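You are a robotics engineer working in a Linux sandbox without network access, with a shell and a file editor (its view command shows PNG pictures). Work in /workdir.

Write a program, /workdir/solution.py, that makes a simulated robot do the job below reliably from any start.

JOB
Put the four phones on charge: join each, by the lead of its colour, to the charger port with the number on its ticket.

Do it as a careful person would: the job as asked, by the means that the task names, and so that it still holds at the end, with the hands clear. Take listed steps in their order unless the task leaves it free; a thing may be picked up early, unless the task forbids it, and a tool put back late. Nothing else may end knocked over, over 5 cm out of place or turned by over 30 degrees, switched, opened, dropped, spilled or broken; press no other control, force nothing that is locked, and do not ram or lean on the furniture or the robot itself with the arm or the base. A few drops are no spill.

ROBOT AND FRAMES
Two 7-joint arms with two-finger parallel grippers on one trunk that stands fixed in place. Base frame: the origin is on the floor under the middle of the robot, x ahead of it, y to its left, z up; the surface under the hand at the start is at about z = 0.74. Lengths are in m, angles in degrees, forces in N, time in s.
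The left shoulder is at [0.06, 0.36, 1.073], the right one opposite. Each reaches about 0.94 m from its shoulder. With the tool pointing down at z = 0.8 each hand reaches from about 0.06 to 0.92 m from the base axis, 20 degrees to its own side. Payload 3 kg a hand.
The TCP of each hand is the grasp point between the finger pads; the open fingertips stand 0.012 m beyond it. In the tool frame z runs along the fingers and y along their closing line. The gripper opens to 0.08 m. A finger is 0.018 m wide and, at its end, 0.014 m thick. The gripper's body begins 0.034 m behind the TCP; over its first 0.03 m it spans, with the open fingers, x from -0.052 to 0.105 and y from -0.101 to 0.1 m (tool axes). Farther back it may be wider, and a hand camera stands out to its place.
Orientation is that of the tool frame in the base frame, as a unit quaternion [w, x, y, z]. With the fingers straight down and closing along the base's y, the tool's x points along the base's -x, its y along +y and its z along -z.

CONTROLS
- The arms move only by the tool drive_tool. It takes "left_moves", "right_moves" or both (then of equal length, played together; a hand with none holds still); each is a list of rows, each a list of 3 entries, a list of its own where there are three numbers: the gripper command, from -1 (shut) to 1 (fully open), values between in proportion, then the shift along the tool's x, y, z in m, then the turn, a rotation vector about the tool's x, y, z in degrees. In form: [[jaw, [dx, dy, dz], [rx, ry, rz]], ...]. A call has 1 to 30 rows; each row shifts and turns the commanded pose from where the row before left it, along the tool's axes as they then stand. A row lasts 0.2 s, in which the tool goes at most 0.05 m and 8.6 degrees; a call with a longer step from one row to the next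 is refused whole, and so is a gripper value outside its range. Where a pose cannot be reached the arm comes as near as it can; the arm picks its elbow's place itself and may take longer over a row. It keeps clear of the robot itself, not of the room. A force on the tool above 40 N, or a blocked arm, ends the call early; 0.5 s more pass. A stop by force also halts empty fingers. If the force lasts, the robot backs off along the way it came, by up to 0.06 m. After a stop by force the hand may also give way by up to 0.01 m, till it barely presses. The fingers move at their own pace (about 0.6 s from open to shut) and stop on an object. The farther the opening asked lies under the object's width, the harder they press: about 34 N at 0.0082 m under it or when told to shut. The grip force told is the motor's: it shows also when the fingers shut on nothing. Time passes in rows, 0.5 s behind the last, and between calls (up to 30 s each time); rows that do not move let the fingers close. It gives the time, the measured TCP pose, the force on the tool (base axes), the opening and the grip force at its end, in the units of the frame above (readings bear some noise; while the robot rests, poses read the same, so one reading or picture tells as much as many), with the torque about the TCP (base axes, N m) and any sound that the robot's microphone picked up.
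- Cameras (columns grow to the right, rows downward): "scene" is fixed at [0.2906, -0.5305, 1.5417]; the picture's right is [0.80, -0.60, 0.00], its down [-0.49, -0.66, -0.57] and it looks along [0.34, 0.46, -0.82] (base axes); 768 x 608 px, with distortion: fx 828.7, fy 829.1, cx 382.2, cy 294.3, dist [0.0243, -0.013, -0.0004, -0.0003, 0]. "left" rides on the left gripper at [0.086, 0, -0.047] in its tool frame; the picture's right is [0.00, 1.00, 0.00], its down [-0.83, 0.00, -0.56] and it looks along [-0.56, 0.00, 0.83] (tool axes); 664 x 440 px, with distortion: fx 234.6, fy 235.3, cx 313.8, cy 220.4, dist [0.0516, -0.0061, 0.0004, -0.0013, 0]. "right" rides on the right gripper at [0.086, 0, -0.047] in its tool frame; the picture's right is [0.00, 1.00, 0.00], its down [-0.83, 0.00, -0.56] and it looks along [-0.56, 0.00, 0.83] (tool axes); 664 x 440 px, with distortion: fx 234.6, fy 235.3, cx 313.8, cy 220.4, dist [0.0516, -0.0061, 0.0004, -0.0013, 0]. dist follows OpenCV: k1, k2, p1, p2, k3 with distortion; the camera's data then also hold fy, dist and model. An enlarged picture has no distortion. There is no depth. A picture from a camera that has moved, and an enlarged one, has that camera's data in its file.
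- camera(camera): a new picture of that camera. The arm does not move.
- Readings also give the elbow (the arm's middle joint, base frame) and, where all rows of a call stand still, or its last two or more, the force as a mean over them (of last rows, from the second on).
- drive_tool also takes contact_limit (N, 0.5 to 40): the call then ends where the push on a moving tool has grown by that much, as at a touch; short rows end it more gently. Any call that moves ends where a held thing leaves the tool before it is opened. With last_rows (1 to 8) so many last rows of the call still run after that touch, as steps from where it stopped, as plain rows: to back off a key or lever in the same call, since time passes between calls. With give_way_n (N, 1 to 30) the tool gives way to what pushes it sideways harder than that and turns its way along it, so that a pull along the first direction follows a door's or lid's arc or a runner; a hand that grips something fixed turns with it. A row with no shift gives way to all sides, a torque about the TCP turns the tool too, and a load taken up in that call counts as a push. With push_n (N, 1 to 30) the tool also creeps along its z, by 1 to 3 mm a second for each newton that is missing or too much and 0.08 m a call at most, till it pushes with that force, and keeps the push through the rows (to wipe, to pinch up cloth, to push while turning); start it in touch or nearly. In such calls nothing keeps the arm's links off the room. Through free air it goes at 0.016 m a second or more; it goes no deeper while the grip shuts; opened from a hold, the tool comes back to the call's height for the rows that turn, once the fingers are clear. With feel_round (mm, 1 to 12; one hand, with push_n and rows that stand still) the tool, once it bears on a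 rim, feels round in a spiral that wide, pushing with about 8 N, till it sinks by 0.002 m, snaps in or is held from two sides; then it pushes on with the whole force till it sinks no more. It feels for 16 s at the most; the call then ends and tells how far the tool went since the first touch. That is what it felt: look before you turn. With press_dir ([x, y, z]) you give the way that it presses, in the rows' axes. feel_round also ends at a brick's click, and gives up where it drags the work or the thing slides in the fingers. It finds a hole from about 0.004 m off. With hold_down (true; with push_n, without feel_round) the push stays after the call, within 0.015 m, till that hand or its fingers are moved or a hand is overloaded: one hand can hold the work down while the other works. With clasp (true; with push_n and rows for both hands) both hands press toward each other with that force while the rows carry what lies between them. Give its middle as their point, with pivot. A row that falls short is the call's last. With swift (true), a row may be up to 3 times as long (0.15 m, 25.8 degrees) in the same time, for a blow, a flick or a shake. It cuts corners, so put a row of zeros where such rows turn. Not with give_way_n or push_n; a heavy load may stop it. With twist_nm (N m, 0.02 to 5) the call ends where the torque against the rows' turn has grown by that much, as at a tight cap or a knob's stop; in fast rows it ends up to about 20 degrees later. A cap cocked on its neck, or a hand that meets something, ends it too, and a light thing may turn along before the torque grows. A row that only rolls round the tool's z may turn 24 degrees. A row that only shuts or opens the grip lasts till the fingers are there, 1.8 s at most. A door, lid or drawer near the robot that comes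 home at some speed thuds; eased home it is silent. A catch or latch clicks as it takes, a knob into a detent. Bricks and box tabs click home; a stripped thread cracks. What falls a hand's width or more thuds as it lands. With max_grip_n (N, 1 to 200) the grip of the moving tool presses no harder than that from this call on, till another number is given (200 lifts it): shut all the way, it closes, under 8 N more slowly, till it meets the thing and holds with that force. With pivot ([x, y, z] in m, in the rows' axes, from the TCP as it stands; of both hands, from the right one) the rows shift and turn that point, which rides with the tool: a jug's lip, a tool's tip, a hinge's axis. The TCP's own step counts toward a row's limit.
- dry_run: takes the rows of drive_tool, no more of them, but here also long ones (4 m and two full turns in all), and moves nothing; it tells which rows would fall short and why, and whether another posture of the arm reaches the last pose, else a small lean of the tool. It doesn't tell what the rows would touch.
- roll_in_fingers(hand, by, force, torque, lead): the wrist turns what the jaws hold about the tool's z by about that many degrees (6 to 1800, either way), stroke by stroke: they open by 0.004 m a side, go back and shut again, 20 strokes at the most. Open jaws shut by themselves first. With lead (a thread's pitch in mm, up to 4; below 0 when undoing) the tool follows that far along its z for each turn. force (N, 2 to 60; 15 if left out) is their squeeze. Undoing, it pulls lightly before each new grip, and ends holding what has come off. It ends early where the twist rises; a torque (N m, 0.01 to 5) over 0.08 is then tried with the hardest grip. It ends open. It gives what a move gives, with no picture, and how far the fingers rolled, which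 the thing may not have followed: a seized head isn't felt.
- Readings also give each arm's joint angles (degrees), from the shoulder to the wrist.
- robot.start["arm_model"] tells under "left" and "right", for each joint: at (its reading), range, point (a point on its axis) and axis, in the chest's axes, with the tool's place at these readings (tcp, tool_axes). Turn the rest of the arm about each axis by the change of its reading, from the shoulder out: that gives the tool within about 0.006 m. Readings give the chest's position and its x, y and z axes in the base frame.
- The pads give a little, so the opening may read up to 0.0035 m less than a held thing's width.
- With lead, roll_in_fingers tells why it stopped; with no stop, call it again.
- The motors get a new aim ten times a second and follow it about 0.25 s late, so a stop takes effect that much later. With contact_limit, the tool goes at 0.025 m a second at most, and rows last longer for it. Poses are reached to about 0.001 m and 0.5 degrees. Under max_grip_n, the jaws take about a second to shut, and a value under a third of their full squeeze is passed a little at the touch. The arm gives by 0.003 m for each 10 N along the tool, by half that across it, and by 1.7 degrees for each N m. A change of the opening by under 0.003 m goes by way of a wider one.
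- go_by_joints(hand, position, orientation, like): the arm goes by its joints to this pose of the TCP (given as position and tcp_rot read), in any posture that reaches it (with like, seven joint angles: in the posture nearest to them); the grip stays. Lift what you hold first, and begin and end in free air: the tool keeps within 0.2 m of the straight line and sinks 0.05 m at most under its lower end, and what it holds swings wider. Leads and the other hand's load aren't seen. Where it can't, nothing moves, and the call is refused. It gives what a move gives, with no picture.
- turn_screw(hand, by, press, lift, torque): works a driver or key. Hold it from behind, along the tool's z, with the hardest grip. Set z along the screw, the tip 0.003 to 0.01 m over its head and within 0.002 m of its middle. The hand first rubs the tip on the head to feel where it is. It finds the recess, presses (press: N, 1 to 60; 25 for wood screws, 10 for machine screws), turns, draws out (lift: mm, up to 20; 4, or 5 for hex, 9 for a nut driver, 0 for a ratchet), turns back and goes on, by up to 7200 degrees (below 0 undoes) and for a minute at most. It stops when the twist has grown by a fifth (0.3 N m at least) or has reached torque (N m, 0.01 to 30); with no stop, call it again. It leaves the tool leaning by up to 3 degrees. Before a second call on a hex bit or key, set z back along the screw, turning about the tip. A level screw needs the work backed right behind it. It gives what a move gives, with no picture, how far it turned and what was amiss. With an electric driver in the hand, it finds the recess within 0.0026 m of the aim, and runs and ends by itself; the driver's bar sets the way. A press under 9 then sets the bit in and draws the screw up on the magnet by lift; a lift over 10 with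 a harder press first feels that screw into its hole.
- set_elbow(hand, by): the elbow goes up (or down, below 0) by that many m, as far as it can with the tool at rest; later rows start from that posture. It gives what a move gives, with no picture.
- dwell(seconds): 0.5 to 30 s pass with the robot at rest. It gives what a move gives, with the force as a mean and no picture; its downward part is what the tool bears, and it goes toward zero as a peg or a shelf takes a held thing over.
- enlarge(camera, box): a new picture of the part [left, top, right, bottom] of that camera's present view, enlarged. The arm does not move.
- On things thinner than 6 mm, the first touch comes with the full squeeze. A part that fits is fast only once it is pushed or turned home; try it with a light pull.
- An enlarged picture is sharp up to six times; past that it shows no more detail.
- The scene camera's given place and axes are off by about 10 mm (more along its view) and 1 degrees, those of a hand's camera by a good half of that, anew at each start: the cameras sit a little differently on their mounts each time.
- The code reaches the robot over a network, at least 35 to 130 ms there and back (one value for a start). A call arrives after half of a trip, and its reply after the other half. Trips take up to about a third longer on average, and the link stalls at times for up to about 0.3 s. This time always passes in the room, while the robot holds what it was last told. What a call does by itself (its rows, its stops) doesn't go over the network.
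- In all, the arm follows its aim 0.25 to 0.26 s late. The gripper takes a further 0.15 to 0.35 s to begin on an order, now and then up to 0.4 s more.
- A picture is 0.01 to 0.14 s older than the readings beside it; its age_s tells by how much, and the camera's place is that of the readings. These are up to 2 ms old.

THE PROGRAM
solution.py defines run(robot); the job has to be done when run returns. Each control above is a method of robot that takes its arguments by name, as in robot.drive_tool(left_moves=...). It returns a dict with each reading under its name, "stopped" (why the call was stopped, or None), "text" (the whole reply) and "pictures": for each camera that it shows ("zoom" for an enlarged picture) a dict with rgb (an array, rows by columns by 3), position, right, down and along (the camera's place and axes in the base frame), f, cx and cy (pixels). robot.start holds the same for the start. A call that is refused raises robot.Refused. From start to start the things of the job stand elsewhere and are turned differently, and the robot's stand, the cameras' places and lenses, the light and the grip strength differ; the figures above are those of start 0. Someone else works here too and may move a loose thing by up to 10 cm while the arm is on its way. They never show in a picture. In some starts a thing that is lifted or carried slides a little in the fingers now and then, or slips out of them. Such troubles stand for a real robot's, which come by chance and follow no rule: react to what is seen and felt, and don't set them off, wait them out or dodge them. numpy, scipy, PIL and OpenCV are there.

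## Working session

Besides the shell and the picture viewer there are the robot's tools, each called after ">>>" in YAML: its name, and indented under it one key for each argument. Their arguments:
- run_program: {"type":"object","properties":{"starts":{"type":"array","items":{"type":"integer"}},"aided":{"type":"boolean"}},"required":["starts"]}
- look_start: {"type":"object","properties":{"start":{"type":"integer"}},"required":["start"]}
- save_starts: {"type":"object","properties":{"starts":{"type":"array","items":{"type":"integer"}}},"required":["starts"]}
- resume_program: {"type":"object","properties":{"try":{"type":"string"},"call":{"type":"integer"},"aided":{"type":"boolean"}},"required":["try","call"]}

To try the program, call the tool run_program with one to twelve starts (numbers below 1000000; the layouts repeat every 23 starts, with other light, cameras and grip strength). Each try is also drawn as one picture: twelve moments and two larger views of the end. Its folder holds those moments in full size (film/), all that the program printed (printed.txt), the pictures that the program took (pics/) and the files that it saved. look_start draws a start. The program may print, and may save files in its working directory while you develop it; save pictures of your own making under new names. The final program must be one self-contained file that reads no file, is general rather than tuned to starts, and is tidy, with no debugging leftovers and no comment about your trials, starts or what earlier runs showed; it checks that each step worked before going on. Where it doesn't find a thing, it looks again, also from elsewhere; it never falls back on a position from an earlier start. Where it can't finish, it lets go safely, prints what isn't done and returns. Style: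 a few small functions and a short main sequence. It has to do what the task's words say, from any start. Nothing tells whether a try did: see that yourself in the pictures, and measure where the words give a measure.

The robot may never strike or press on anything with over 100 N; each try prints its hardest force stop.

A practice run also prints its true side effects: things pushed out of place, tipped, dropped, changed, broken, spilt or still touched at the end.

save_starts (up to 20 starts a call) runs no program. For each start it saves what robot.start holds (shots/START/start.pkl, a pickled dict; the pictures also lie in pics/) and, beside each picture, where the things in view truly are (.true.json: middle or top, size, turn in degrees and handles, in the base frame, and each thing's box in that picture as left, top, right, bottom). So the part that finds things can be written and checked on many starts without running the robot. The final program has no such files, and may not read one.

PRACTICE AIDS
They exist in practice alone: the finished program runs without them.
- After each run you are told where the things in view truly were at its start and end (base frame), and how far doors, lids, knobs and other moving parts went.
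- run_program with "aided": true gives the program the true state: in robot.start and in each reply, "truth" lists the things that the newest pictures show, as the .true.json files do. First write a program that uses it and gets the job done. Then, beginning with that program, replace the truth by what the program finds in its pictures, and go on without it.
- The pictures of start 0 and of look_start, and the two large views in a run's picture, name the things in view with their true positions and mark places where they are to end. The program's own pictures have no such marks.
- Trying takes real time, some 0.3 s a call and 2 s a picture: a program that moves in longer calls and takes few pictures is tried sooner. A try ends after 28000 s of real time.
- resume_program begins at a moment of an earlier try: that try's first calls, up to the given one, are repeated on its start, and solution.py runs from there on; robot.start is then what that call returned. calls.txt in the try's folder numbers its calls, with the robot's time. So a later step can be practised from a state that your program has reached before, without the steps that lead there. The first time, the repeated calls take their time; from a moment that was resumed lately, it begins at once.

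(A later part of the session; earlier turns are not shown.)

```bash
cd /workdir; d=$(ls -d runs/* | tail -1); sed -E 's/array//g; s/np.float(32|64)//g; s/([0-9]\.[0-9]{3})[0-9]+/\1/g; s/(colour|kind|place|position|angles|offset|opening)=//g' $d/log.txt | cut -c1-260
```

```text
[33 41s p10] calibrated left 5744 0.138 [ 4.155 -2.905 -4.025] [ 0.149 -0.262 0.341] 0.740
[58 75s p18] calibrated right 5230 0.126 [-3.954 2.185 8.539] [-0.031 0.245 -0.040] 0.739
[58 75s p18] rack [ 0.759 -0.040 0.786 ] -0.028 {0: [ 0.373 -0.541 1.634], 1: [ 0.264 -0.564 1.715], 2: [ 0.267 -0.401 1.678], 3: [ 0.258 -0.267 1.644]}
[58 75s p18] tickets [1 2 3 0] [0.991 0.980 0.968 0.951]
[64 92s p20] == survey ('red', 'wide') [('wide', ([0.698, 0.112, 0.744]), (-34.5), 0.14), ('narrow', ([0.666, 0.066, 0.744]), (-34.5), 0.14)]
[68 98s p21] close Plug('red', 'wide', ([0.698, 0.112, 0.744]), yaw=(-36.0), misfit=(0.076), on_edge=False) [0.08, 0.45, 0.28, 0.47] ('TRUE', ([ 0.3 , 0.8 , -0.750]), (0.0), 90, [0.74, 0.748])
[68 98s p21] grasp left 2 Grasp(([0.693, 0.116, 0.755]), ((-36.0), 18, 0), (0.024), ([-0.003 , -0. , 0.012]), square=True)
[72 105s p21] down [-0.172 -0.443 0.555] [-0.4 -0.6 -0.3]
[73 106s p21] gripped 0.014 [0.4 0.1 0.4]
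[74 108s p21] lay [0.679 0.019 0.744]
[85 128s p23] == survey ('red', 'wide') [('wide', ([0.687, 0.014, 0.744]), (-43.5), 0.16), ('narrow', ([0.665, 0.066, 0.744]), (-31.5), 0.22)]
[89 136s p24] close Plug('red', 'wide', ([0.686, 0.015, 0.743]), yaw=(-46.5), misfit=(0.070), on_edge=False) [0.07, 0.35, 0.27, 0.43] ('TRUE', ([ 0.2 , -0.7 , 2.799]), (1.5), 82, [0.739, 0.753])
[89 136s p24] grasp right 2 Grasp(([0.682, 0.020, 0.754]), ((-46.5), 18, 0), (0.024), ([-0.003 , 0. , 0.012]), square=True)
[96 146s p24] down [-0.282 -0.366 0.206] [0. 1.2 1.3]
[97 147s p24] gripped 0.015 [-0.5 -0.3 -0.5]
[101 153s p25] hold [-4.048 -0.105 11.926] [29.172 2.813] 0.523 from [-2.982 0. 12.528] 18 ('TRUE', ([-4.447, 0.3 , 10.298]), 53, -1.0)
[101 153s p25] lay [ 0.669 -0.030 0.743]
[112 169s p27] == survey ('red', 'wide') [('wide', ([ 0.674 , -0.024, 0.744]), (-64.5), 0.14), ('narrow', ([0.664 , 0.065, 0.744]), (-28.5), 0.14)]
[116 175s p28] close Plug('red', 'wide', ([ 0.673, -0.024, 0.743]), yaw=(-61.5), misfit=(0.079), on_edge=False) [0.08, 0.44, 0.28, 0.47] ('TRUE', ([ 0.5 , -0.3 , 0.799]), (-0.5), 90, [0.74, 0.748])
[116 175s p28] grasp right 6.158 Grasp(([ 0.668, -0.017 , 0.753]), ((-49.5), 10, 0), (0.030), ([-0.007 , -0.001, 0.011]), square=True)
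[121 183s p28] down [0.193 0.863 0.319] [-1.2 0.5 1.2]
[122 184s p28] gripped 0.015 [-0.2 -0.4 -0.3]
[126 190s p29] hold [-12.141 0.1 12.764] [8.156 1.644] 0.778 from [-7.027 -1.455 11.576] 10 ('TRUE', ([-9.593, 0.083, 11.055]), 68, -1.0)
[133 200s p29] push [-13.274 0.127 0.145] [ 2.925 -0.072 0.045] True [-1.1 0.1 -0.4]
[141 210s p31] == survey ('red', 'narrow') [('narrow', ([0.664, 0.064 , 0.744]), (-27.0), 0.14)]
[145 216s p32] close Plug('red', 'narrow', ([0.663, 0.064, 0.744]), yaw=(-25.5), misfit=(0.084), on_edge=False) [0.08, 0.34] ('TRUE', ([-0.6 , 0.5 , -0.750]), (-0.5), 90, [0.74, 0.748])
[145 216s p32] grasp left 36 Grasp(([0.661, 0.065, 0.754]), ((-25.499), 10, 0), (0.02), ([-0.000, -0. , 0.010]), square=True)
[150 223s p32] down [-0.619 -0.797 1.568] [-2.7 -0.6 3.5]
[151 225s p32] gripped 0.011 [0. 1.8 2.6]
[155 230s p33] hold [ 2.988 0.383 10.069] [12.429 -0.739] 0.736 from [-0.284 -0. 10.387] 10 ('TRUE', ([ 1.868, -0.137, 12.548]), 68, 0.0)
[155 230s p33] lay [0.669 0.129 0.744]
[166 246s p35] == survey ('red', 'narrow') [('narrow', ([0.669, 0.128, 0.744]), (0.0), 0.14)]
[170 251s p36] close Plug('red', 'narrow', ([0.669, 0.128, 0.744]), yaw=(1.5), misfit=(0.079), on_edge=False) [0.08, 0.35] ('TRUE', ([-1.4 , 0.7 , 0.249]), (-0.5), 88, [0.74, 0.749])
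[170 251s p36] grasp left 0 Grasp(([0.664, 0.128, 0.754]), ((1.499), 10, 0), (0.02), ([-0.003, 0. , 0.010]), square=True)
[174 257s p36] down [0.382 1.533 0.368] [ 0.2 -0.2 0. ]
[175 258s p36] gripped 0.011 [ 0.2 -0.3 -0.2]
[179 262s p37] hold [-6.531 -0.526 12.822] [9.407 0.375] 0.858 from [-3.238 0. 10.908] 10 ('TRUE', ([-1.806 , -0.453, 11.066]), 68, 0.0)
[183 270s p37] push [-10.837 -0.371 0.229] [ 4.862 -0.371 -0.870] True [-15.5 0.9 0.3]
[191 279s p39] == survey ('green', 'wide') [('wide', ([ 0.631, -0.088, 0.743]), (37.5), 0.12), ('narrow', ([ 0.688, -0.130, 0.743]), (34.5), 0.17)]
[195 285s p40] close Plug('green', 'wide', ([ 0.631, -0.088, 0.743]), yaw=(37.5), misfit=(0.078), on_edge=False) [0.08, 0.41, 0.26, 0.45] ('TRUE', ([0.1 , 0.1 , 0.799]), (-0.5), 90, [0.74, 0.748])
[195 285s p40] grasp right 0 Grasp(([ 0.627, -0.091, 0.753]), ((37.5), 10, 0), (0.024), ([-0.003, 0. , 0.010]), square=True)
[199 292s p40] down [0.033 1.194 0.319] [0.6 0.7 0.7]
[200 293s p40] gripped 0.015 [ 0.1 0.3 -0.3]
[204 299s p41] hold [-3.811 0.372 12.500] [12.068 -1.037] 0.648 from [-3.238 0. 10.908] 10 ('TRUE', ([-2.268, -0.362 , 10.148]), 68, 1.0)
[208 306s p41] push [-13.125 -0.121 0.881] [ 2.774 0.378 -0.618] True [-1.7 0.2 -1.2]
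[216 317s p43] == survey ('green', 'narrow') [('narrow', ([ 0.69 , -0.129, 0.743]), (39.0), 0.16)]
[220 323s p44] close Plug('green', 'narrow', ([ 0.69 , -0.130, 0.743]), yaw=(39.0), misfit=(0.085), on_edge=False) [0.09, 0.31] ('TRUE', ([-1. , -0.6 , 0.799]), (0.0), 90, [0.74, 0.748])
[220 323s p44] grasp right 2 Grasp(([ 0.684, -0.134, 0.754]), ((39.0), 18, 0), (0.02), ([-0.003 , 0. , 0.012]), square=True)
[224 329s p44] down [0.513 0.221 0.306] [-0.3 0.7 -0.5]
[225 330s p44] gripped 0.011 [ 0.4 -0.7 -0.2]
[229 336s p45] hold [-5.309 0.405 13.738] [17.963 -0.299] 0.633 from [-2.982 0. 12.528] 18 ('TRUE', ([-1.653, -0.321, 11.098]), 60, 0.0)
[234 344s p45] push [-10.774 -0.586 0.525] [ 3.625 0.013 -0.174] True [-3.5 2. -0.8]
[242 353s p47] == survey ('yellow', 'wide') [('wide', ([ 0.686, -0.293, 0.743]), (-24.0), 0.16), ('narrow', ([ 0.657, -0.311, 0.743]), (-21.0), 0.15)]
[246 360s p48] close Plug('yellow', 'wide', ([ 0.685, -0.293, 0.743]), yaw=(-24.0), misfit=(0.150), on_edge=False) [0.15, 0.4, 0.27, 0.41] ('TRUE', ([ 0.2 , -0.3 , 0.799]), (0.0), 90, [0.74, 0.749])
[246 360s p48] grasp right 5.658 Grasp(([ 0.683, -0.293, 0.753]), ((-11.999), 10, 0), (0.030), ([-0.000, 0. , 0.010]), square=True)
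[250 366s p48] down [0.238 0.766 3.119] [-0.4 0.5 6.3]
[251 367s p48] gripped 0.014 [-0.2 -2.4 6.8]
[253 372s p48] TEXT ['heard: pop']
[255 373s p49] hold [-1.917 0.540 13.373] [13.313 -1.557] 0.588 from [-0.284 0. 10.387] 10 ('TRUE', ([-0.463, 0.407 , 12.683]), 67, 1.0)
[258 381s p49] push [-13.141 0.354 1.157] [2.658 0.554 0.257] True [-3.5 0.5 -0.3]
[266 391s p51] == survey ('yellow', 'narrow') [('narrow', ([ 0.660, -0.293, 0.743]), (-75.0), 0.16)]
[270 397s p52] close Plug('yellow', 'narrow', ([ 0.660, -0.293, 0.743]), yaw=(-76.5), misfit=(0.092), on_edge=False) [0.09, 0.35] ('TRUE', ([-0.3 , 0.5 , 0.799]), (0.5), 90, [0.74, 0.748])
[270 397s p52] grasp right 4 Grasp(([ 0.657, -0.283, 0.754]), ((-76.5), 18, 0), (0.02), ([-0.006, 0. , 0.013]), square=True)
[275 407s p52] down [ 0.799 -0.512 0.406] [0. 0. 2.4]
[276 408s p52] gripped 0.011 [0.2 0.1 2.7]
[277 410s p52] lay [ 0.669 -0.130 0.743]
[288 427s p54] == survey ('yellow', 'narrow') [('narrow', ([ 0.677, -0.127, 0.743]), (18.0), 0.14)]
[292 434s p55] close Plug('yellow', 'narrow', ([ 0.677, -0.128, 0.744]), yaw=(18.0), misfit=(0.114), on_edge=False) [0.11, 0.17] ('TRUE', ([-1.4 , 0.4 , -0.750]), (0.0), 90, [0.74, 0.748])
[292 434s p55] grasp left 0 Grasp(([ 0.672, -0.13 , 0.754]), ((18.0), 10, 0), (0.02), ([-0.003, -0. , 0.010]), square=True)
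[296 440s p55] down [ 0.035 -0.529 0.668] [-0.4 -0.2 -0.8]
[297 441s p55] gripped 0.011 [-0.1 0.2 0. ]
[301 448s p56] hold [-6.764 -0.441 13.452] [ 8.971 -0.413] 0.864 from [-3.238 -0. 10.908] 10 ('TRUE', ([-2.346, -0.3 , 11.462]), 68, 0.0)
[307 457s p56] push [-10.788 -0.566 0.273] [ 4.311 -0.566 -0.926] True [-14.1 1.8 0.8]
[315 468s p58] == survey ('blue', 'wide') [('wide', ([0.646, 0.289, 0.744]), (-16.5), 0.13), ('narrow', ([0.630, 0.235, 0.744]), (-16.5), 0.16)]
[319 474s p59] close Plug('blue', 'wide', ([0.646, 0.288, 0.744]), yaw=(-18.0), misfit=(0.080), on_edge=False) [0.08, 0.45, 0.28, 0.47] ('TRUE', ([ 0.4 , 0.2 , -0.750]), (1.0), 90, [0.74, 0.748])
[319 474s p59] grasp left 0 Grasp(([0.641, 0.290, 0.754]), ((-17.999), 10, 0), (0.024), ([-0.003, 0. , 0.010]), square=True)
[325 482s p59] down [0.535 0.029 0.668] [ 0.4 0.7 -0.2]
[326 483s p59] gripped 0.015 [ 0.3 0.3 -0.2]
[330 490s p60] hold [-6.545 -0.520 13.151] [ 8.751 -0.491 ] 0.768 from [-3.238 0. 10.908] 10 ('TRUE', ([-3.083, -0.002, 11.922]), 68, 0.0)
[336 499s p60] push [-13.421 0.092 0.851] [ 3.878 -0.407 -0.648] True [-0.9 1.1 -0.6]
[344 508s p62] == survey ('blue', 'narrow') [('narrow', ([0.632, 0.216, 0.744]), (16.5), 0.14)]
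[348 514s p63] close Plug('blue', 'narrow', ([0.632, 0.216, 0.744]), yaw=(16.5), misfit=(0.089), on_edge=False) [0.09, 0.36] ('TRUE', ([-1.3 , 0.3 , -0.750]), (-0.5), 90, [0.74, 0.748])
[348 514s p63] grasp left 0 Grasp(([0.627, 0.215, 0.754]), ((16.500), 10, 0), (0.02), ([-0.003, 0. , 0.010]), square=True)
[353 521s p63] down [-0.525 -0.056 -0.631] [0.2 0.1 0.4]
[354 522s p63] gripped 0.011 [ 0.1 -0.3 0.7]
[355 524s p63] lay [0.669 0.049 0.744]
[366 540s p65] == survey ('blue', 'narrow') [('narrow', ([0.669, 0.057, 0.744]), (6.0), 0.21)]
[370 546s p66] close Plug('blue', 'narrow', ([0.668, 0.058, 0.743]), yaw=(7.5), misfit=(0.156), on_edge=False) [0.16, 0.34] ('TRUE', ([-1.6 , -0.1 , 2.799]), (1.5), 88, [0.74, 0.751])
[370 546s p66] grasp right 12.13 Grasp(([0.659, 0.056, 0.753]), ((31.500), 10, 0), (0.032), ([-0.006, -0.002, 0.011]), square=True)
[375 554s p66] down [0.116 1.302 0.119] [ 0.7 -0.4 1.3]
[376 555s p66] gripped 0.011 [-0.2 0.4 0.8]
[380 561s p67] hold [-20.343 -0.180 19.598] [-5.192 -0.204] 0.424 from [-6.582 -2.847 11.498] 10 ('TRUE', ([-8.884, -0.216, 7.218]), 71, 1.0)
[383 564s p68] hold [-6.228 0.552 8.879] [16.789 -2.02 ] 0.382 from [-6.582 -2.847 11.498] 10 ('TRUE', ([-9.205, 0.283, 7.764]), 71, 1.0)
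[386 568s p69] hold [-7.885 0.206 8.066] [-78.655 -0.940] 0.434 from [-6.582 -2.847 11.498] 10 ('TRUE', ([-8.77 , -0.436, 7.141]), 71, 1.0)
[386 568s p69] lay [ 0.669 -0.090 0.743]
[397 588s p71] == survey ('blue', 'narrow') [('narrow', ([ 0.659, -0.110, 0.743]), (49.5), 0.18)]
[401 594s p72] close Plug('blue', 'narrow', ([ 0.659, -0.112, 0.743]), yaw=(51.0), misfit=(0.151), on_edge=False) [0.15, 0.39] ('TRUE', ([-0.3 , -0.6 , 2.799]), (1.0), 89, [0.741, 0.751])
[401 594s p72] grasp right 10.63 Grasp(([ 0.654, -0.119, 0.753]), ((74.999), 10, 0), (0.032), ([-0.006, -0.002, 0.011]), square=True)
[406 602s p72] down [-0.055 -0.347 0.319] [ 0.1 -0.7 1.7]
[407 603s p72] gripped 0.011 [-0.7 0. -0.5]
[411 610s p73] hold [-8.710 0.123 10.569] [16.124 -0.842] 0.453 from [-6.582 -2.847 11.498] 10 ('TRUE', ([-8.180, -0.3 , 6.869]), 70, 1.0)
[414 612s p74] hold [-5.648 0.713 8.611] [15.671 -1.552] 0.389 from [-6.582 -2.847 11.498] 10 ('TRUE', ([-7.998, 0.016, 6.895 ]), 70, 1.0)
[417 615s p75] hold [-22.048 0.091 20.762] [-6.580 1.393] 0.478 from [-6.582 -2.847 11.498] 10 ('TRUE', ([-8.436, 0.133, 7.517]), 70, 1.0)
[417 615s p75] lay [ 0.689 -0.150 0.743]
[428 632s p77] == survey ('blue', 'narrow') [('narrow', ([ 0.688, -0.138, 0.743]), (22.5), 0.15)]
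[432 638s p78] close Plug('blue', 'narrow', ([ 0.687, -0.139, 0.743]), yaw=(22.5), misfit=(0.073), on_edge=False) [0.07, 0.34] ('TRUE', ([-1.1 , -0.1 , 1.799]), (1.5), 87, [0.74, 0.751])
[432 638s p78] grasp right 1.5 Grasp(([ 0.685, -0.140, 0.753]), ((22.499), 10, 0), (0.02), ([-0.000, -0. , 0.010]), square=True)
[437 644s p78] down [-0.174 -0.502 0.219] [ 0. -0.2 1.1]
[438 646s p78] gripped 0.011 [-0.4 -0.2 0.2]
[442 651s p79] hold [-0.523 0.254 8.514] [11.319 -2.007] 0.497 from [-0.284 -0. 10.387] 10 ('TRUE', ([-0.158, 0.267 , 8.648]), 66, 0.0)
[445 654s p80] hold [-0.595 0.161 9.624] [17.670 -1.357] 0.544 from [-0.284 -0. 10.387] 10 ('TRUE', ([-0.071, -0.006, 8.472 ]), 65, -1.0)
[449 661s p80] push [-11.263 0.363 0.288] [ 0.036 0.063 -0.711] True [-3.3 0.5 0.8]
[457 672s p82] END 8 set()
```

```bash
cd /workdir && wc -l src/*.py dev/*.py && cat src/a_head.py src/b_view.py
```

```text
   56 src/a_head.py
  141 src/b_view.py
  261 src/c_rack.py
  200 src/d_plugs.py
  190 src/e_act.py
   57 src/z_main.py
   53 dev/base.py
   72 dev/cal1.py
   20 dev/col.py
   36 dev/dims.py
   23 dev/e1.py
   13 dev/e2.py
   20 dev/e3.py
   16 dev/e4.py
   25 dev/e5.py
   34 dev/e6.py
   22 dev/geo.py
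   12 dev/grid.py
   48 dev/hook.py
   17 dev/mont.py
   15 dev/off.py
   18 dev/pl.py
   25 dev/rack.py
 1374 total
"""Join each phone, by the lead of its colour, to the charger port named on its ticket.

Lengths are in metres, angles in degrees and forces in newtons, in the robot's base frame.
"""
from dataclasses import dataclass, field
from functools import cached_property
from itertools import combinations, product

import cv2
import numpy as np
from scipy.optimize import least_squares, linear_sum_assignment
from scipy.spatial.transform import Rotation

HUES = {"red": 4, "yellow": 48, "green": 133, "blue": 222}
SATURATION = {"red": 0.75, "yellow": 0.85, "green": 0.6, "blue": 0.72}
TABLE_Z = 0.74
PORT_HEIGHT, PHONE_HEIGHT, CHARGER_HEIGHT = 0.046, 0.0525, 0.085
PORT_SPACING = 0.036
BODY = {"wide": (0.026, 0.016, 0.008), "narrow": (0.024, 0.012, 0.008)}  # length, width, thickness
TONGUE = {"wide": 0.009, "narrow": 0.007}
BOOT, CABLE = 0.009, 0.004  # length of the sleeve behind a plug; thickness of a lead
CARRY_HEIGHT = 0.10  # of the grasp point over the table: the fingertips then clear the charger
PITCH = 10  # forward lean of the fingers: it adds reach and keeps the hand clear of the charger
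UP = np.array([0.0, 0.0, 1.0])


class Trouble(Exception):
    """A step did not work; the text says how."""


def heading(yaw):
    return np.array([np.cos(np.radians(yaw)), np.sin(np.radians(yaw)), 0.0])


def tool_axes(yaw, pitch, roll=0.0):
    """Fingers down, swung forward by pitch and sideways by roll, the whole turned by yaw."""
    return Rotation.from_euler("ZXY", [yaw, roll, 180 - pitch], degrees=True).as_matrix()


def grid(origin, step_down, step_right, shape):
    """Points of a plane, laid out like the pixels of a picture."""
    rows, columns = np.mgrid[:shape[0], :shape[1]]
    return origin + rows[..., None] * np.asarray(step_down) + columns[..., None] * np.asarray(step_right)


def best_match(image, template):
    """Score and sub-pixel (row, column) of the template's middle where it fits best."""
    score = cv2.matchTemplate(image, template, cv2.TM_CCOEFF_NORMED)
    r, c = np.unravel_index(score.argmax(), score.shape)
    if not (0 < r < score.shape[0] - 1 and 0 < c < score.shape[1] - 1):
        return 0.0, None
    before, after = score[[r - 1, r], [c, c - 1]], score[[r + 1, r], [c, c + 1]]
    shift = (after - before) / (2 * (2 * score[r, c] - before - after) + 1e-9)
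    return float(score[r, c]), np.array([r, c]) + shift + (np.array(template.shape) - 1) / 2


# ---------------------------------------------------------------- cameras and arms

class View:
    """A picture from a hand's camera, with the geometry to map places onto it."""

    def __init__(self, picture, hand, enlarged=False):
        self.hand = hand
        self.rgb = picture["rgb"].astype(np.float32)
        self.focal = np.array([picture["f"], picture.get("fy", picture["f"])])
        self.centre = np.array([picture["cx"], picture["cy"]])
        self.dist = np.asarray(picture.get("dist", np.zeros(5)), float)
        self.given_place = np.asarray(picture["position"], float)
        self.given_axes = Rotation.from_matrix(np.transpose([picture[k] for k in ("right", "down", "along")]))
        self.clear = np.ones(self.rgb.shape[:2], np.float32)
        if not enlarged:
            self.clear[int(self.centre[1] + 0.28 * self.focal[1]):] = 0  # the fingers show there

    def pose(self, mount=None):
        """True place and axes of the camera; mount is its shift and turn from the given ones."""
        mount = self.hand.mount if mount is None else mount
        axes = self.given_axes * Rotation.from_rotvec(mount[3:6])
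        return self.given_place + self.given_axes.apply(mount[:3]), axes.as_matrix()

    def bearings(self, points, mount=None):
        place, axes = self.pose(mount)
        local = (points - place) @ axes
        return local / np.maximum(local[..., 2:], 1e-3)

    def pixels(self, points):
        x, y, _ = np.moveaxis(self.bearings(points), -1, 0)
        k1, k2, p1, p2, k3 = self.dist
        r2 = np.minimum(x * x + y * y, 4.0)
        gain = 1 + r2 * (k1 + r2 * (k2 + r2 * k3))
        bent = [x * gain + 2 * p1 * x * y + p2 * (r2 + 2 * x * x), y * gain + p1 * (r2 + 2 * y * y) + 2 * p2 * x * y]
        return np.stack(bent, -1) * self.focal + self.centre

    def sample(self, points, *images):
        """The images' values at a grid of places."""
        where = self.pixels(points).astype(np.float32)
        return [cv2.remap(image, where, None, cv2.INTER_LINEAR) for image in images]

    def on_level(self, bearings, z, mount=None):
        place, axes = self.pose(mount)
        rays = bearings @ axes.T
        return place + rays * (z - place[2]) / rays[..., 2:]

    @cached_property
    def colours(self):
        """For each lead colour, how strongly (0 to 1) each pixel shows it."""
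        hue, saturation, value = cv2.split(cv2.cvtColor(self.rgb / self.hand.grey, cv2.COLOR_RGB2HSV))
        vivid = saturation * value / (value + 0.02)
        near = {name: abs((hue - own + 180) % 360 - 180) for name, own in HUES.items()}
        reach = {"red": 16, "yellow": 16, "green": 45, "blue": 45}
        return {name: np.clip(vivid / SATURATION[name] / 0.6 - 0.45, 0, 1) * np.clip((reach[name] - near[name]) / 5, 0, 1)
                for name in HUES}


class Hand:
    """One arm with its gripper and camera."""

    def __init__(self, robot, name):
        self.robot, self.name = robot, name
        self.side = 1 if name == "left" else -1
        self.shoulder = np.array([0.06, 0.36 * self.side, 1.073])
        self.mount, self.grey, self.table = np.zeros(6), np.ones(3, np.float32), TABLE_Z
        self.ports = {}  # the ports' places as this hand's camera measured them
        self.angles, self.jaw = np.array([0.0, 0.0, 0.0]), 1.0
        self.read(robot.start)

    def read(self, reply):
        self.position = np.array(reply[self.name + "_position"], float)
        self.axes = Rotation.from_quat(np.roll(reply[self.name + "_tcp_rot"], -1)).as_matrix()
        self.force = np.array(reply[self.name + "_force"], float)
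        self.opening = reply[self.name + "_grip_width"]
        return reply

    def spare_reach(self, position, angles):
        """How far the arm is from being stretched out at that pose."""
        fingers = tool_axes(*angles)[:, 2]
        span = position - 0.207 * fingers - self.shoulder
        along = span @ fingers
        return 0.719 - np.hypot(along, np.sqrt(span @ span - along ** 2) - 0.088)

    def within_reach(self, position, angles):
        """The position, drawn toward the shoulder as far as the arm needs."""
        position = np.array(position, float)
        inward = (self.shoulder - position) * [1, 1, 0]
        while self.spare_reach(position, angles) < 0.02:
            position += 0.005 * inward / np.linalg.norm(inward)
        return position

    def drive(self, rows, **options):
        for first in range(0, len(rows), 30):
            reply = self.read(self.robot.drive_tool(**{self.name + "_moves": rows[first:first + 30]}, **options))
            if reply["stopped"]:
                break
        return reply

    def move(self, position, angles=None, step=0.04, **options):
        """Go in a straight line; angles are yaw, pitch and roll."""
        angles = self.angles if angles is None else np.array(angles, float)
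        shift, turn = position - self.position, angles - self.angles
        count = int(max(np.linalg.norm(shift) / step, np.abs(turn).sum() / 7)) + 1
        rows, axes = [], self.axes
        for k in range(1, count + 1):
            ahead = tool_axes(*(self.angles + turn * k / count))
            rotation = Rotation.from_matrix(axes.T @ ahead).as_rotvec(degrees=True)
            rows.append([self.jaw, (shift @ axes / count).tolist(), rotation.tolist()])
            axes = ahead
        reply = self.drive(rows, **options)
        yaw, roll, lean = Rotation.from_matrix(self.axes @ tool_axes(0, 0).T).as_euler("ZXY", degrees=True)
        done = np.array([yaw + 360 * round(((self.angles[0] + angles[0]) / 2 - yaw) / 360), -lean, roll])
        self.angles = done if reply["stopped"] else angles
        return reply

    def settle(self, position, tolerance=0.0007):
        """Correct the position until the readings agree with it."""
        for _ in range(5):
            miss = position - self.position
            if np.abs(miss).max() < tolerance:
                break
            self.move(self.position + 0.75 * miss)

    def grip(self, opening):
        self.jaw = opening / 0.04 - 1
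        self.drive([[self.jaw, [0, 0, 0], [0, 0, 0]]])

    def look(self, box=None):
        self.read(self.robot.dwell(seconds=0.5))
        if box is None:
            return View(self.robot.camera(camera=self.name)["pictures"][self.name], self)
        return View(self.robot.enlarge(camera=self.name, box=box)["pictures"]["zoom"], self, enlarged=True)

    def look_from(self, position, angles):
        self.move(self.within_reach(position, angles), angles)
        return self.look()

    def park(self):
        self.move(np.array([0.5, 0.43 * self.side, 1.0]), (0, 0, 0))
```

```bash
cd /workdir && cat src/c_rack.py
```

```text
# ---------------------------------------------------------------- camera calibration

def table_patches(view, points):
    """The table's grain seen from above, and where nothing covers it."""
    balanced = view.rgb / view.hand.grey
    tint = cv2.blur(np.ptp(balanced, axis=2) / (balanced.max(2) + 0.07), (3, 3))
    grain, bare = view.sample(points, np.log(balanced.mean(2) + 0.07), view.clear * (tint < 0.17))
    grain = cv2.GaussianBlur(grain, (0, 0), 0.8) - cv2.GaussianBlur(grain, (0, 0), 3)
    return grain, cv2.erode((bare > 0.99).astype(np.uint8), np.ones((29, 29)), borderValue=0)


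def match_table(views, points, search):
    """Bearings of the same spots of the table in pairs of views."""
    maps, half, matches = [table_patches(view, points) for view in views], 12, []
    edge = half + search
    for (a, (grain_a, bare_a)), (b, (grain_b, bare_b)) in combinations(zip(views, maps), 2):
        pairs = []
        for r, c in product(range(edge, points.shape[0] - edge, 16), range(edge, points.shape[1] - edge, 16)):
            if bare_a[r, c] and bare_b[r, c]:
                score, at = best_match(grain_b[r - edge:r + edge + 1, c - edge:c + edge + 1],
                                       grain_a[r - half:r + half + 1, c - half:c + half + 1])
                if score > 0.72:
                    pairs.append([points[r, c], points[r, c] + np.append(at - edge, 0) * 0.001])
        if pairs:
            pairs = np.array(pairs)
            matches.append((a, a.bearings(pairs[:, 0]), b, b.bearings(pairs[:, 1])))
    return matches


def calibrate(hand, views, front):
    """Find the camera's true mounting and the table's height, such that all views agree."""
    def misfit(x):
        gaps = [(a.on_level(p, x[6], x) - b.on_level(q, x[6], x))[:, :2].ravel() for a, p, b, q in matches]
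        return 1000 * np.concatenate(gaps)

    for search, scale in ((16, 1.0), (5, 0.3), (3, 0.2)):
        points = grid(np.array([front[0] - 0.24, front[1] - 0.27, hand.table]), [0.001, 0, 0], [0, 0.001, 0], (245, 540))
        matches = match_table(views, points, search)
        if len(matches) < len(views):
            raise Trouble(f"the {hand.name} camera shows too little of the table")
        fit = least_squares(misfit, np.append(hand.mount, hand.table), loss="soft_l1", f_scale=scale, x_scale=0.005)
        fit = least_squares(misfit, fit.x, loss="cauchy", f_scale=scale, x_scale=0.005)
        hand.mount, hand.table = fit.x[:6], fit.x[6]
    note("calibrated", hand.name, len(fit.fun), np.median(abs(fit.fun)), hand.mount[:3] * 1000, np.degrees(hand.mount[3:]), hand.table)
    if np.median(abs(fit.fun)) > 0.5:
        raise Trouble(f"the {hand.name} camera's views disagree")


# ---------------------------------------------------------------- phones, charger and tickets

@dataclass
class Rack:
    """The row of phones with the charger among them."""
    middle: np.ndarray  # middle of the line of the charger's ports
    yaw: float  # direction in which plugs go in
    phones: dict  # colour -> place of the phone's port
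    slots: dict = field(default_factory=dict)  # colour -> its charger port, counted from the left
    seated: set = field(default_factory=set)  # (colour, kind) of the plugs that are in

    @property
    def inward(self):
        return heading(self.yaw)

    @property
    def left(self):
        return heading(self.yaw + 90)

    def local(self, points):
        """Depth behind the ports' face and distance to the left of the charger's middle."""
        return (points - self.middle) @ self.inward, (points - self.middle) @ self.left

    def port(self, colour, kind, hand=None):
        """Where a plug belongs, by that hand's own measure if it has one."""
        if kind == "narrow":
            name, place = colour, self.phones[colour]
        else:
            name = self.slots[colour]
            place = self.middle + (1.5 - name) * PORT_SPACING * self.left
        return hand.ports.get(name, place) if hand else place

    def blocks(self):
        """What stands on the table, as boxes: depth from, to; left from, to; height."""
        boxes = [(0, 0.11, -0.079, 0.079, CHARGER_HEIGHT)]
        for port in self.phones.values():
            left = self.local(port)[1]
            boxes += [(0, 0.16, left - 0.04, left + 0.04, PHONE_HEIGHT + 0.001),
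                      (0.085, 0.115, left - 0.05, left + 0.05, PHONE_HEIGHT + 0.008),
                      (0.005, 0.16, left - 0.054, left + 0.054, 0.04)]
        for name in self.seated:
            left = self.local(self.port(*name))[1]
            boxes.append((-0.038, 0, left - 0.009, left + 0.009, PORT_HEIGHT + 0.005))
        return boxes

    def height(self, points, margin):
        """The height over the table of whatever stands within margin of each point."""
        depth, left = self.local(points)
        return np.max([top * ((depth > d0 - margin) & (depth < d1 + margin) & (left > l0 - margin) & (left < l1 + margin))
                       for d0, d1, l0, l1, top in self.blocks()], axis=0)

    def face(self, middle, half_width, half_height, pixel):
        """An upright picture grid on the ports' face."""
        shape = (2 * round(half_height / pixel) + 1, 2 * round(half_width / pixel) + 1)
        corner = middle + pixel * (shape[0] // 2 * UP + shape[1] // 2 * self.left)
        return grid(corner, -pixel * UP, -pixel * self.left, shape)


def find_phone(views, colour):
    """The place of a phone's port, from its coloured frame round a dark screen with a white ticket."""
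    points = grid(np.array([0.6, -0.55, TABLE_Z + PHONE_HEIGHT]), [0.002, 0, 0], [0, 0.002, 0], (200, 550))
    frame, screen, ticket = np.zeros((3, 42, 39), np.float32)
    frame[:3, 4:-4] = frame[4:, :3] = frame[4:, -3:] = 1
    screen[4:-2, 4:7] = screen[4:-2, -7:-4] = screen[33:, 4:-4] = 1
    ticket[8:29, 9:14] = ticket[8:29, -14:-9] = 1
    best, place = 0.3, None
    for view in views:
        light = (view.rgb / view.hand.grey).min(2)
        layers = view.sample(points, view.colours[colour], np.clip(1.6 - 2 * light, 0, 1), np.clip(light, 0, 1))
        score = np.prod([cv2.matchTemplate(layer, part / part.sum(), cv2.TM_CCORR)
                         for layer, part in zip(layers, (frame, screen, ticket))], axis=0)
        r, c = np.unravel_index(score.argmax(), score.shape)
        if score[r, c] > best:
            best, place = score[r, c], points[r, c + 19] + (PORT_HEIGHT - PHONE_HEIGHT) * UP
    if place is None:
        raise Trouble(f"the {colour} phone is not to be seen")
    return place


def line_yaw(points):
    """The direction square to a row of points."""
    points = np.array(points)
    return -np.degrees(np.arctan(np.polyfit(points[:, 1], points[:, 0], 1)[0]))


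def find_rack(views):
    """The phones, and the charger in the widest gap between them."""
    phones = {colour: find_phone(views, colour) for colour in HUES}
    row = np.array(sorted(phones.values(), key=lambda place: place[1]))
    gap = np.diff(row[:, 1]).argmax()
    return Rack(row[gap:gap + 2].mean(0), line_yaw(row), phones)


def sight_port(view, rack, guess, width, height, search):
    """Where a dark opening of that size shows on the face near the guess, or None."""
    pixel, margin = 0.00025, 0.002
    points = rack.face(guess, width / 2 + margin + search, height / 2 + margin + search, pixel)
    bright, clear = view.sample(points, view.rgb.max(2), view.clear)
    towards = guess - view.pose()[0]
    if clear.min() < 0.99 or towards @ rack.inward < 0.5 * np.linalg.norm(towards):
        return None
    hole = np.zeros((2 * round(height / 2 / pixel) + 1, 2 * round(width / 2 / pixel) + 1), np.float32)
    template = cv2.GaussianBlur(np.pad(hole, round(margin / pixel), constant_values=1), (0, 0), 2.5)
    score, at = best_match(bright, template)
    return points[0, 0] - pixel * (at[0] * UP + at[1] * rack.left) if score > 0.75 else None


def locate_port(views, rack, guess, width, height):
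    """A port's place where the lines of sight from several views meet, or None."""
    for search in (0.009, 0.002):
        sights = [(view.pose()[0], sight_port(view, rack, guess, width, height, search)) for view in views]
        sights = [(eye, (spot - eye) / np.linalg.norm(spot - eye)) for eye, spot in sights if spot is not None]
        if len(sights) < 2:
            return None
        eyes, rays = np.moveaxis(sights, 1, 0)
        fit = least_squares(lambda x: np.append(np.cross(x - eyes, rays), 0.02 * (x - guess)), guess,
                            loss="soft_l1", f_scale=0.0003, x_scale=0.001, gtol=None)
        guess = fit.x
    return guess


def locate_ports(views, rack):
    """All ports that these views show: the phones' by colour, the charger's by place from the left."""
    ports = {colour: locate_port(views, rack, place, 0.009, 0.004) for colour, place in rack.phones.items()}
    for slot in range(4):
        ports[slot] = locate_port(views, rack, rack.middle + (1.5 - slot) * PORT_SPACING * rack.left, 0.0135, 0.0055)
    return {name: place for name, place in ports.items() if place is not None}


def glyph(picture):
    """The digit in the middle of an upright picture, scaled to a standard size, or None."""
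    _, ink = cv2.threshold(np.clip(picture, 0, 255).astype(np.uint8), 0, 1, cv2.THRESH_BINARY_INV | cv2.THRESH_OTSU)
    count, labels, stats, _ = cv2.connectedComponentsWithStats(ink)
    inner = [k for k in range(1, count) if stats[k, 0] > 0 and stats[k, 0] + stats[k, 2] < ink.shape[1]]
    if not inner:
        return None
    k = max(inner, key=lambda k: stats[k, 4])
    left, top, width, height = stats[k, :4]
    scale = 48 / height
    shift = [[scale, 0, 20 - scale * (left + width / 2)], [0, scale, 4 - scale * top]]
    digit = cv2.GaussianBlur(cv2.warpAffine((labels == k).astype(np.float32), np.array(shift), (40, 56)), (0, 0), 1.5)
    return (digit - digit.mean()) / digit.std()


def glyphs(views, points):
    """The digit on a grid of places, from each view that shows all of it."""
    samples = [view.sample(points, view.rgb.mean(2), view.clear) for view in views]
    digits = [glyph(picture) for picture, clear in samples if clear.min() > 0.99]
    return [digit for digit in digits if digit is not None]


def read_tickets(views, rack):
    """For each phone, the charger port whose printed number looks like the one on its ticket."""
    labels = [glyphs(views, rack.face(rack.middle + (1.5 - slot) * PORT_SPACING * rack.left + 0.0215 * UP,
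                                      0.014, 0.0155, 0.0004)) for slot in range(4)]
    likeness = np.zeros((4, 4))
    for row, (colour, port) in enumerate(rack.phones.items()):
        corner = port + 0.063 * rack.inward + 0.021 * rack.left + (PHONE_HEIGHT - PORT_HEIGHT) * UP
        ticket = glyphs(views, grid(corner, -0.0005 * rack.inward, -0.0005 * rack.left, (104, 85)))
        if not ticket or not all(labels):
            raise Trouble(f"the {colour} phone's ticket or the charger's numbers can't be seen")
        likeness[row] = [np.median([np.mean(a * b) for a, b in product(ticket, label)]) for label in labels]
    rows, slots = linear_sum_assignment(-likeness)
    note("tickets", slots, likeness[rows, slots])
    if likeness[rows, slots].min() < 0.75:
        raise Trouble("the tickets can't be read")
    return dict(zip(rack.phones, slots.tolist()))


def overview(hand, aside):
    """A view of the whole work place; it also tells what grey looks like to this camera."""
    view = hand.look_from([0.6 + aside, (0.17 + aside) * hand.side, 1.0], (0, 15, 0))
    points = grid(np.array([0.58, -0.25, TABLE_Z]), [0.005, 0, 0], [0, 0.005, 0], (30, 100))
    rgb, clear = view.sample(points, view.rgb, view.clear)
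    hand.grey = np.median(rgb[clear > 0.99], axis=0)
    return view


def study_half(hand, rack, aside):
    """Look at this hand's half of the rack from several poses, and calibrate its camera on them."""
    poses = [(-0.08, 0.20, 0.17, -45, 10, 0), (-0.05, 0.20, 0.12, 0, 10, 0), (-0.10, 0.17, 0.15, 0, 0, 20),
             (-0.07, 0.12, 0.13, 0, 22, 0), (-0.10, 0.12, 0.14, 0, -10, 0), (-0.10, 0.06, 0.15, 0, 5, -20),
             (-0.05, 0.04, 0.12, 0, 10, 0), (-0.07, 0.06, 0.16, 45, 10, 0)]
    views = []
    for depth, out, height, yaw, pitch, roll in poses:
        place = rack.middle + (depth + aside / 2) * rack.inward + (out + aside) * hand.side * rack.left
        views.append(hand.look_from([*place[:2], TABLE_Z + height], (rack.yaw + yaw * hand.side, pitch, -roll * hand.side)))
    hand.park()
    calibrate(hand, views, rack.middle + 0.12 * hand.side * rack.left)
    return views


def study_rack(hands, aside):
    """Find the rack, each hand's ports in it, and which charger port each phone is to have."""
    wide_views = [overview(hand, aside) for hand in hands]
    for hand in hands:
        hand.park()
    rack = find_rack(wide_views)
    close_views = [study_half(hand, rack, aside) for hand in hands]
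    rack = find_rack(wide_views)
    for hand, views in zip(hands, close_views):
        hand.ports = locate_ports(views, rack)
    ports = {name: [hand.ports[name] for hand in hands if name in hand.ports] for name in (*HUES, *range(4))}
    if not all(ports.values()):
        raise Trouble("not all ports are to be seen")
    ports = {name: np.mean(places, axis=0) for name, places in ports.items()}
    rack = Rack(np.mean([ports[slot] for slot in range(4)], axis=0), line_yaw(list(ports.values())),
                {colour: ports[colour] for colour in HUES})
    note("rack", rack.middle, rack.yaw, {n: (hands[0].ports[n] - hands[1].ports[n]) * 1000 for n in ports if all(n in h.ports for h in hands)})
    rack.slots = read_tickets(wide_views + sum(close_views, []), rack)
    return rack
```

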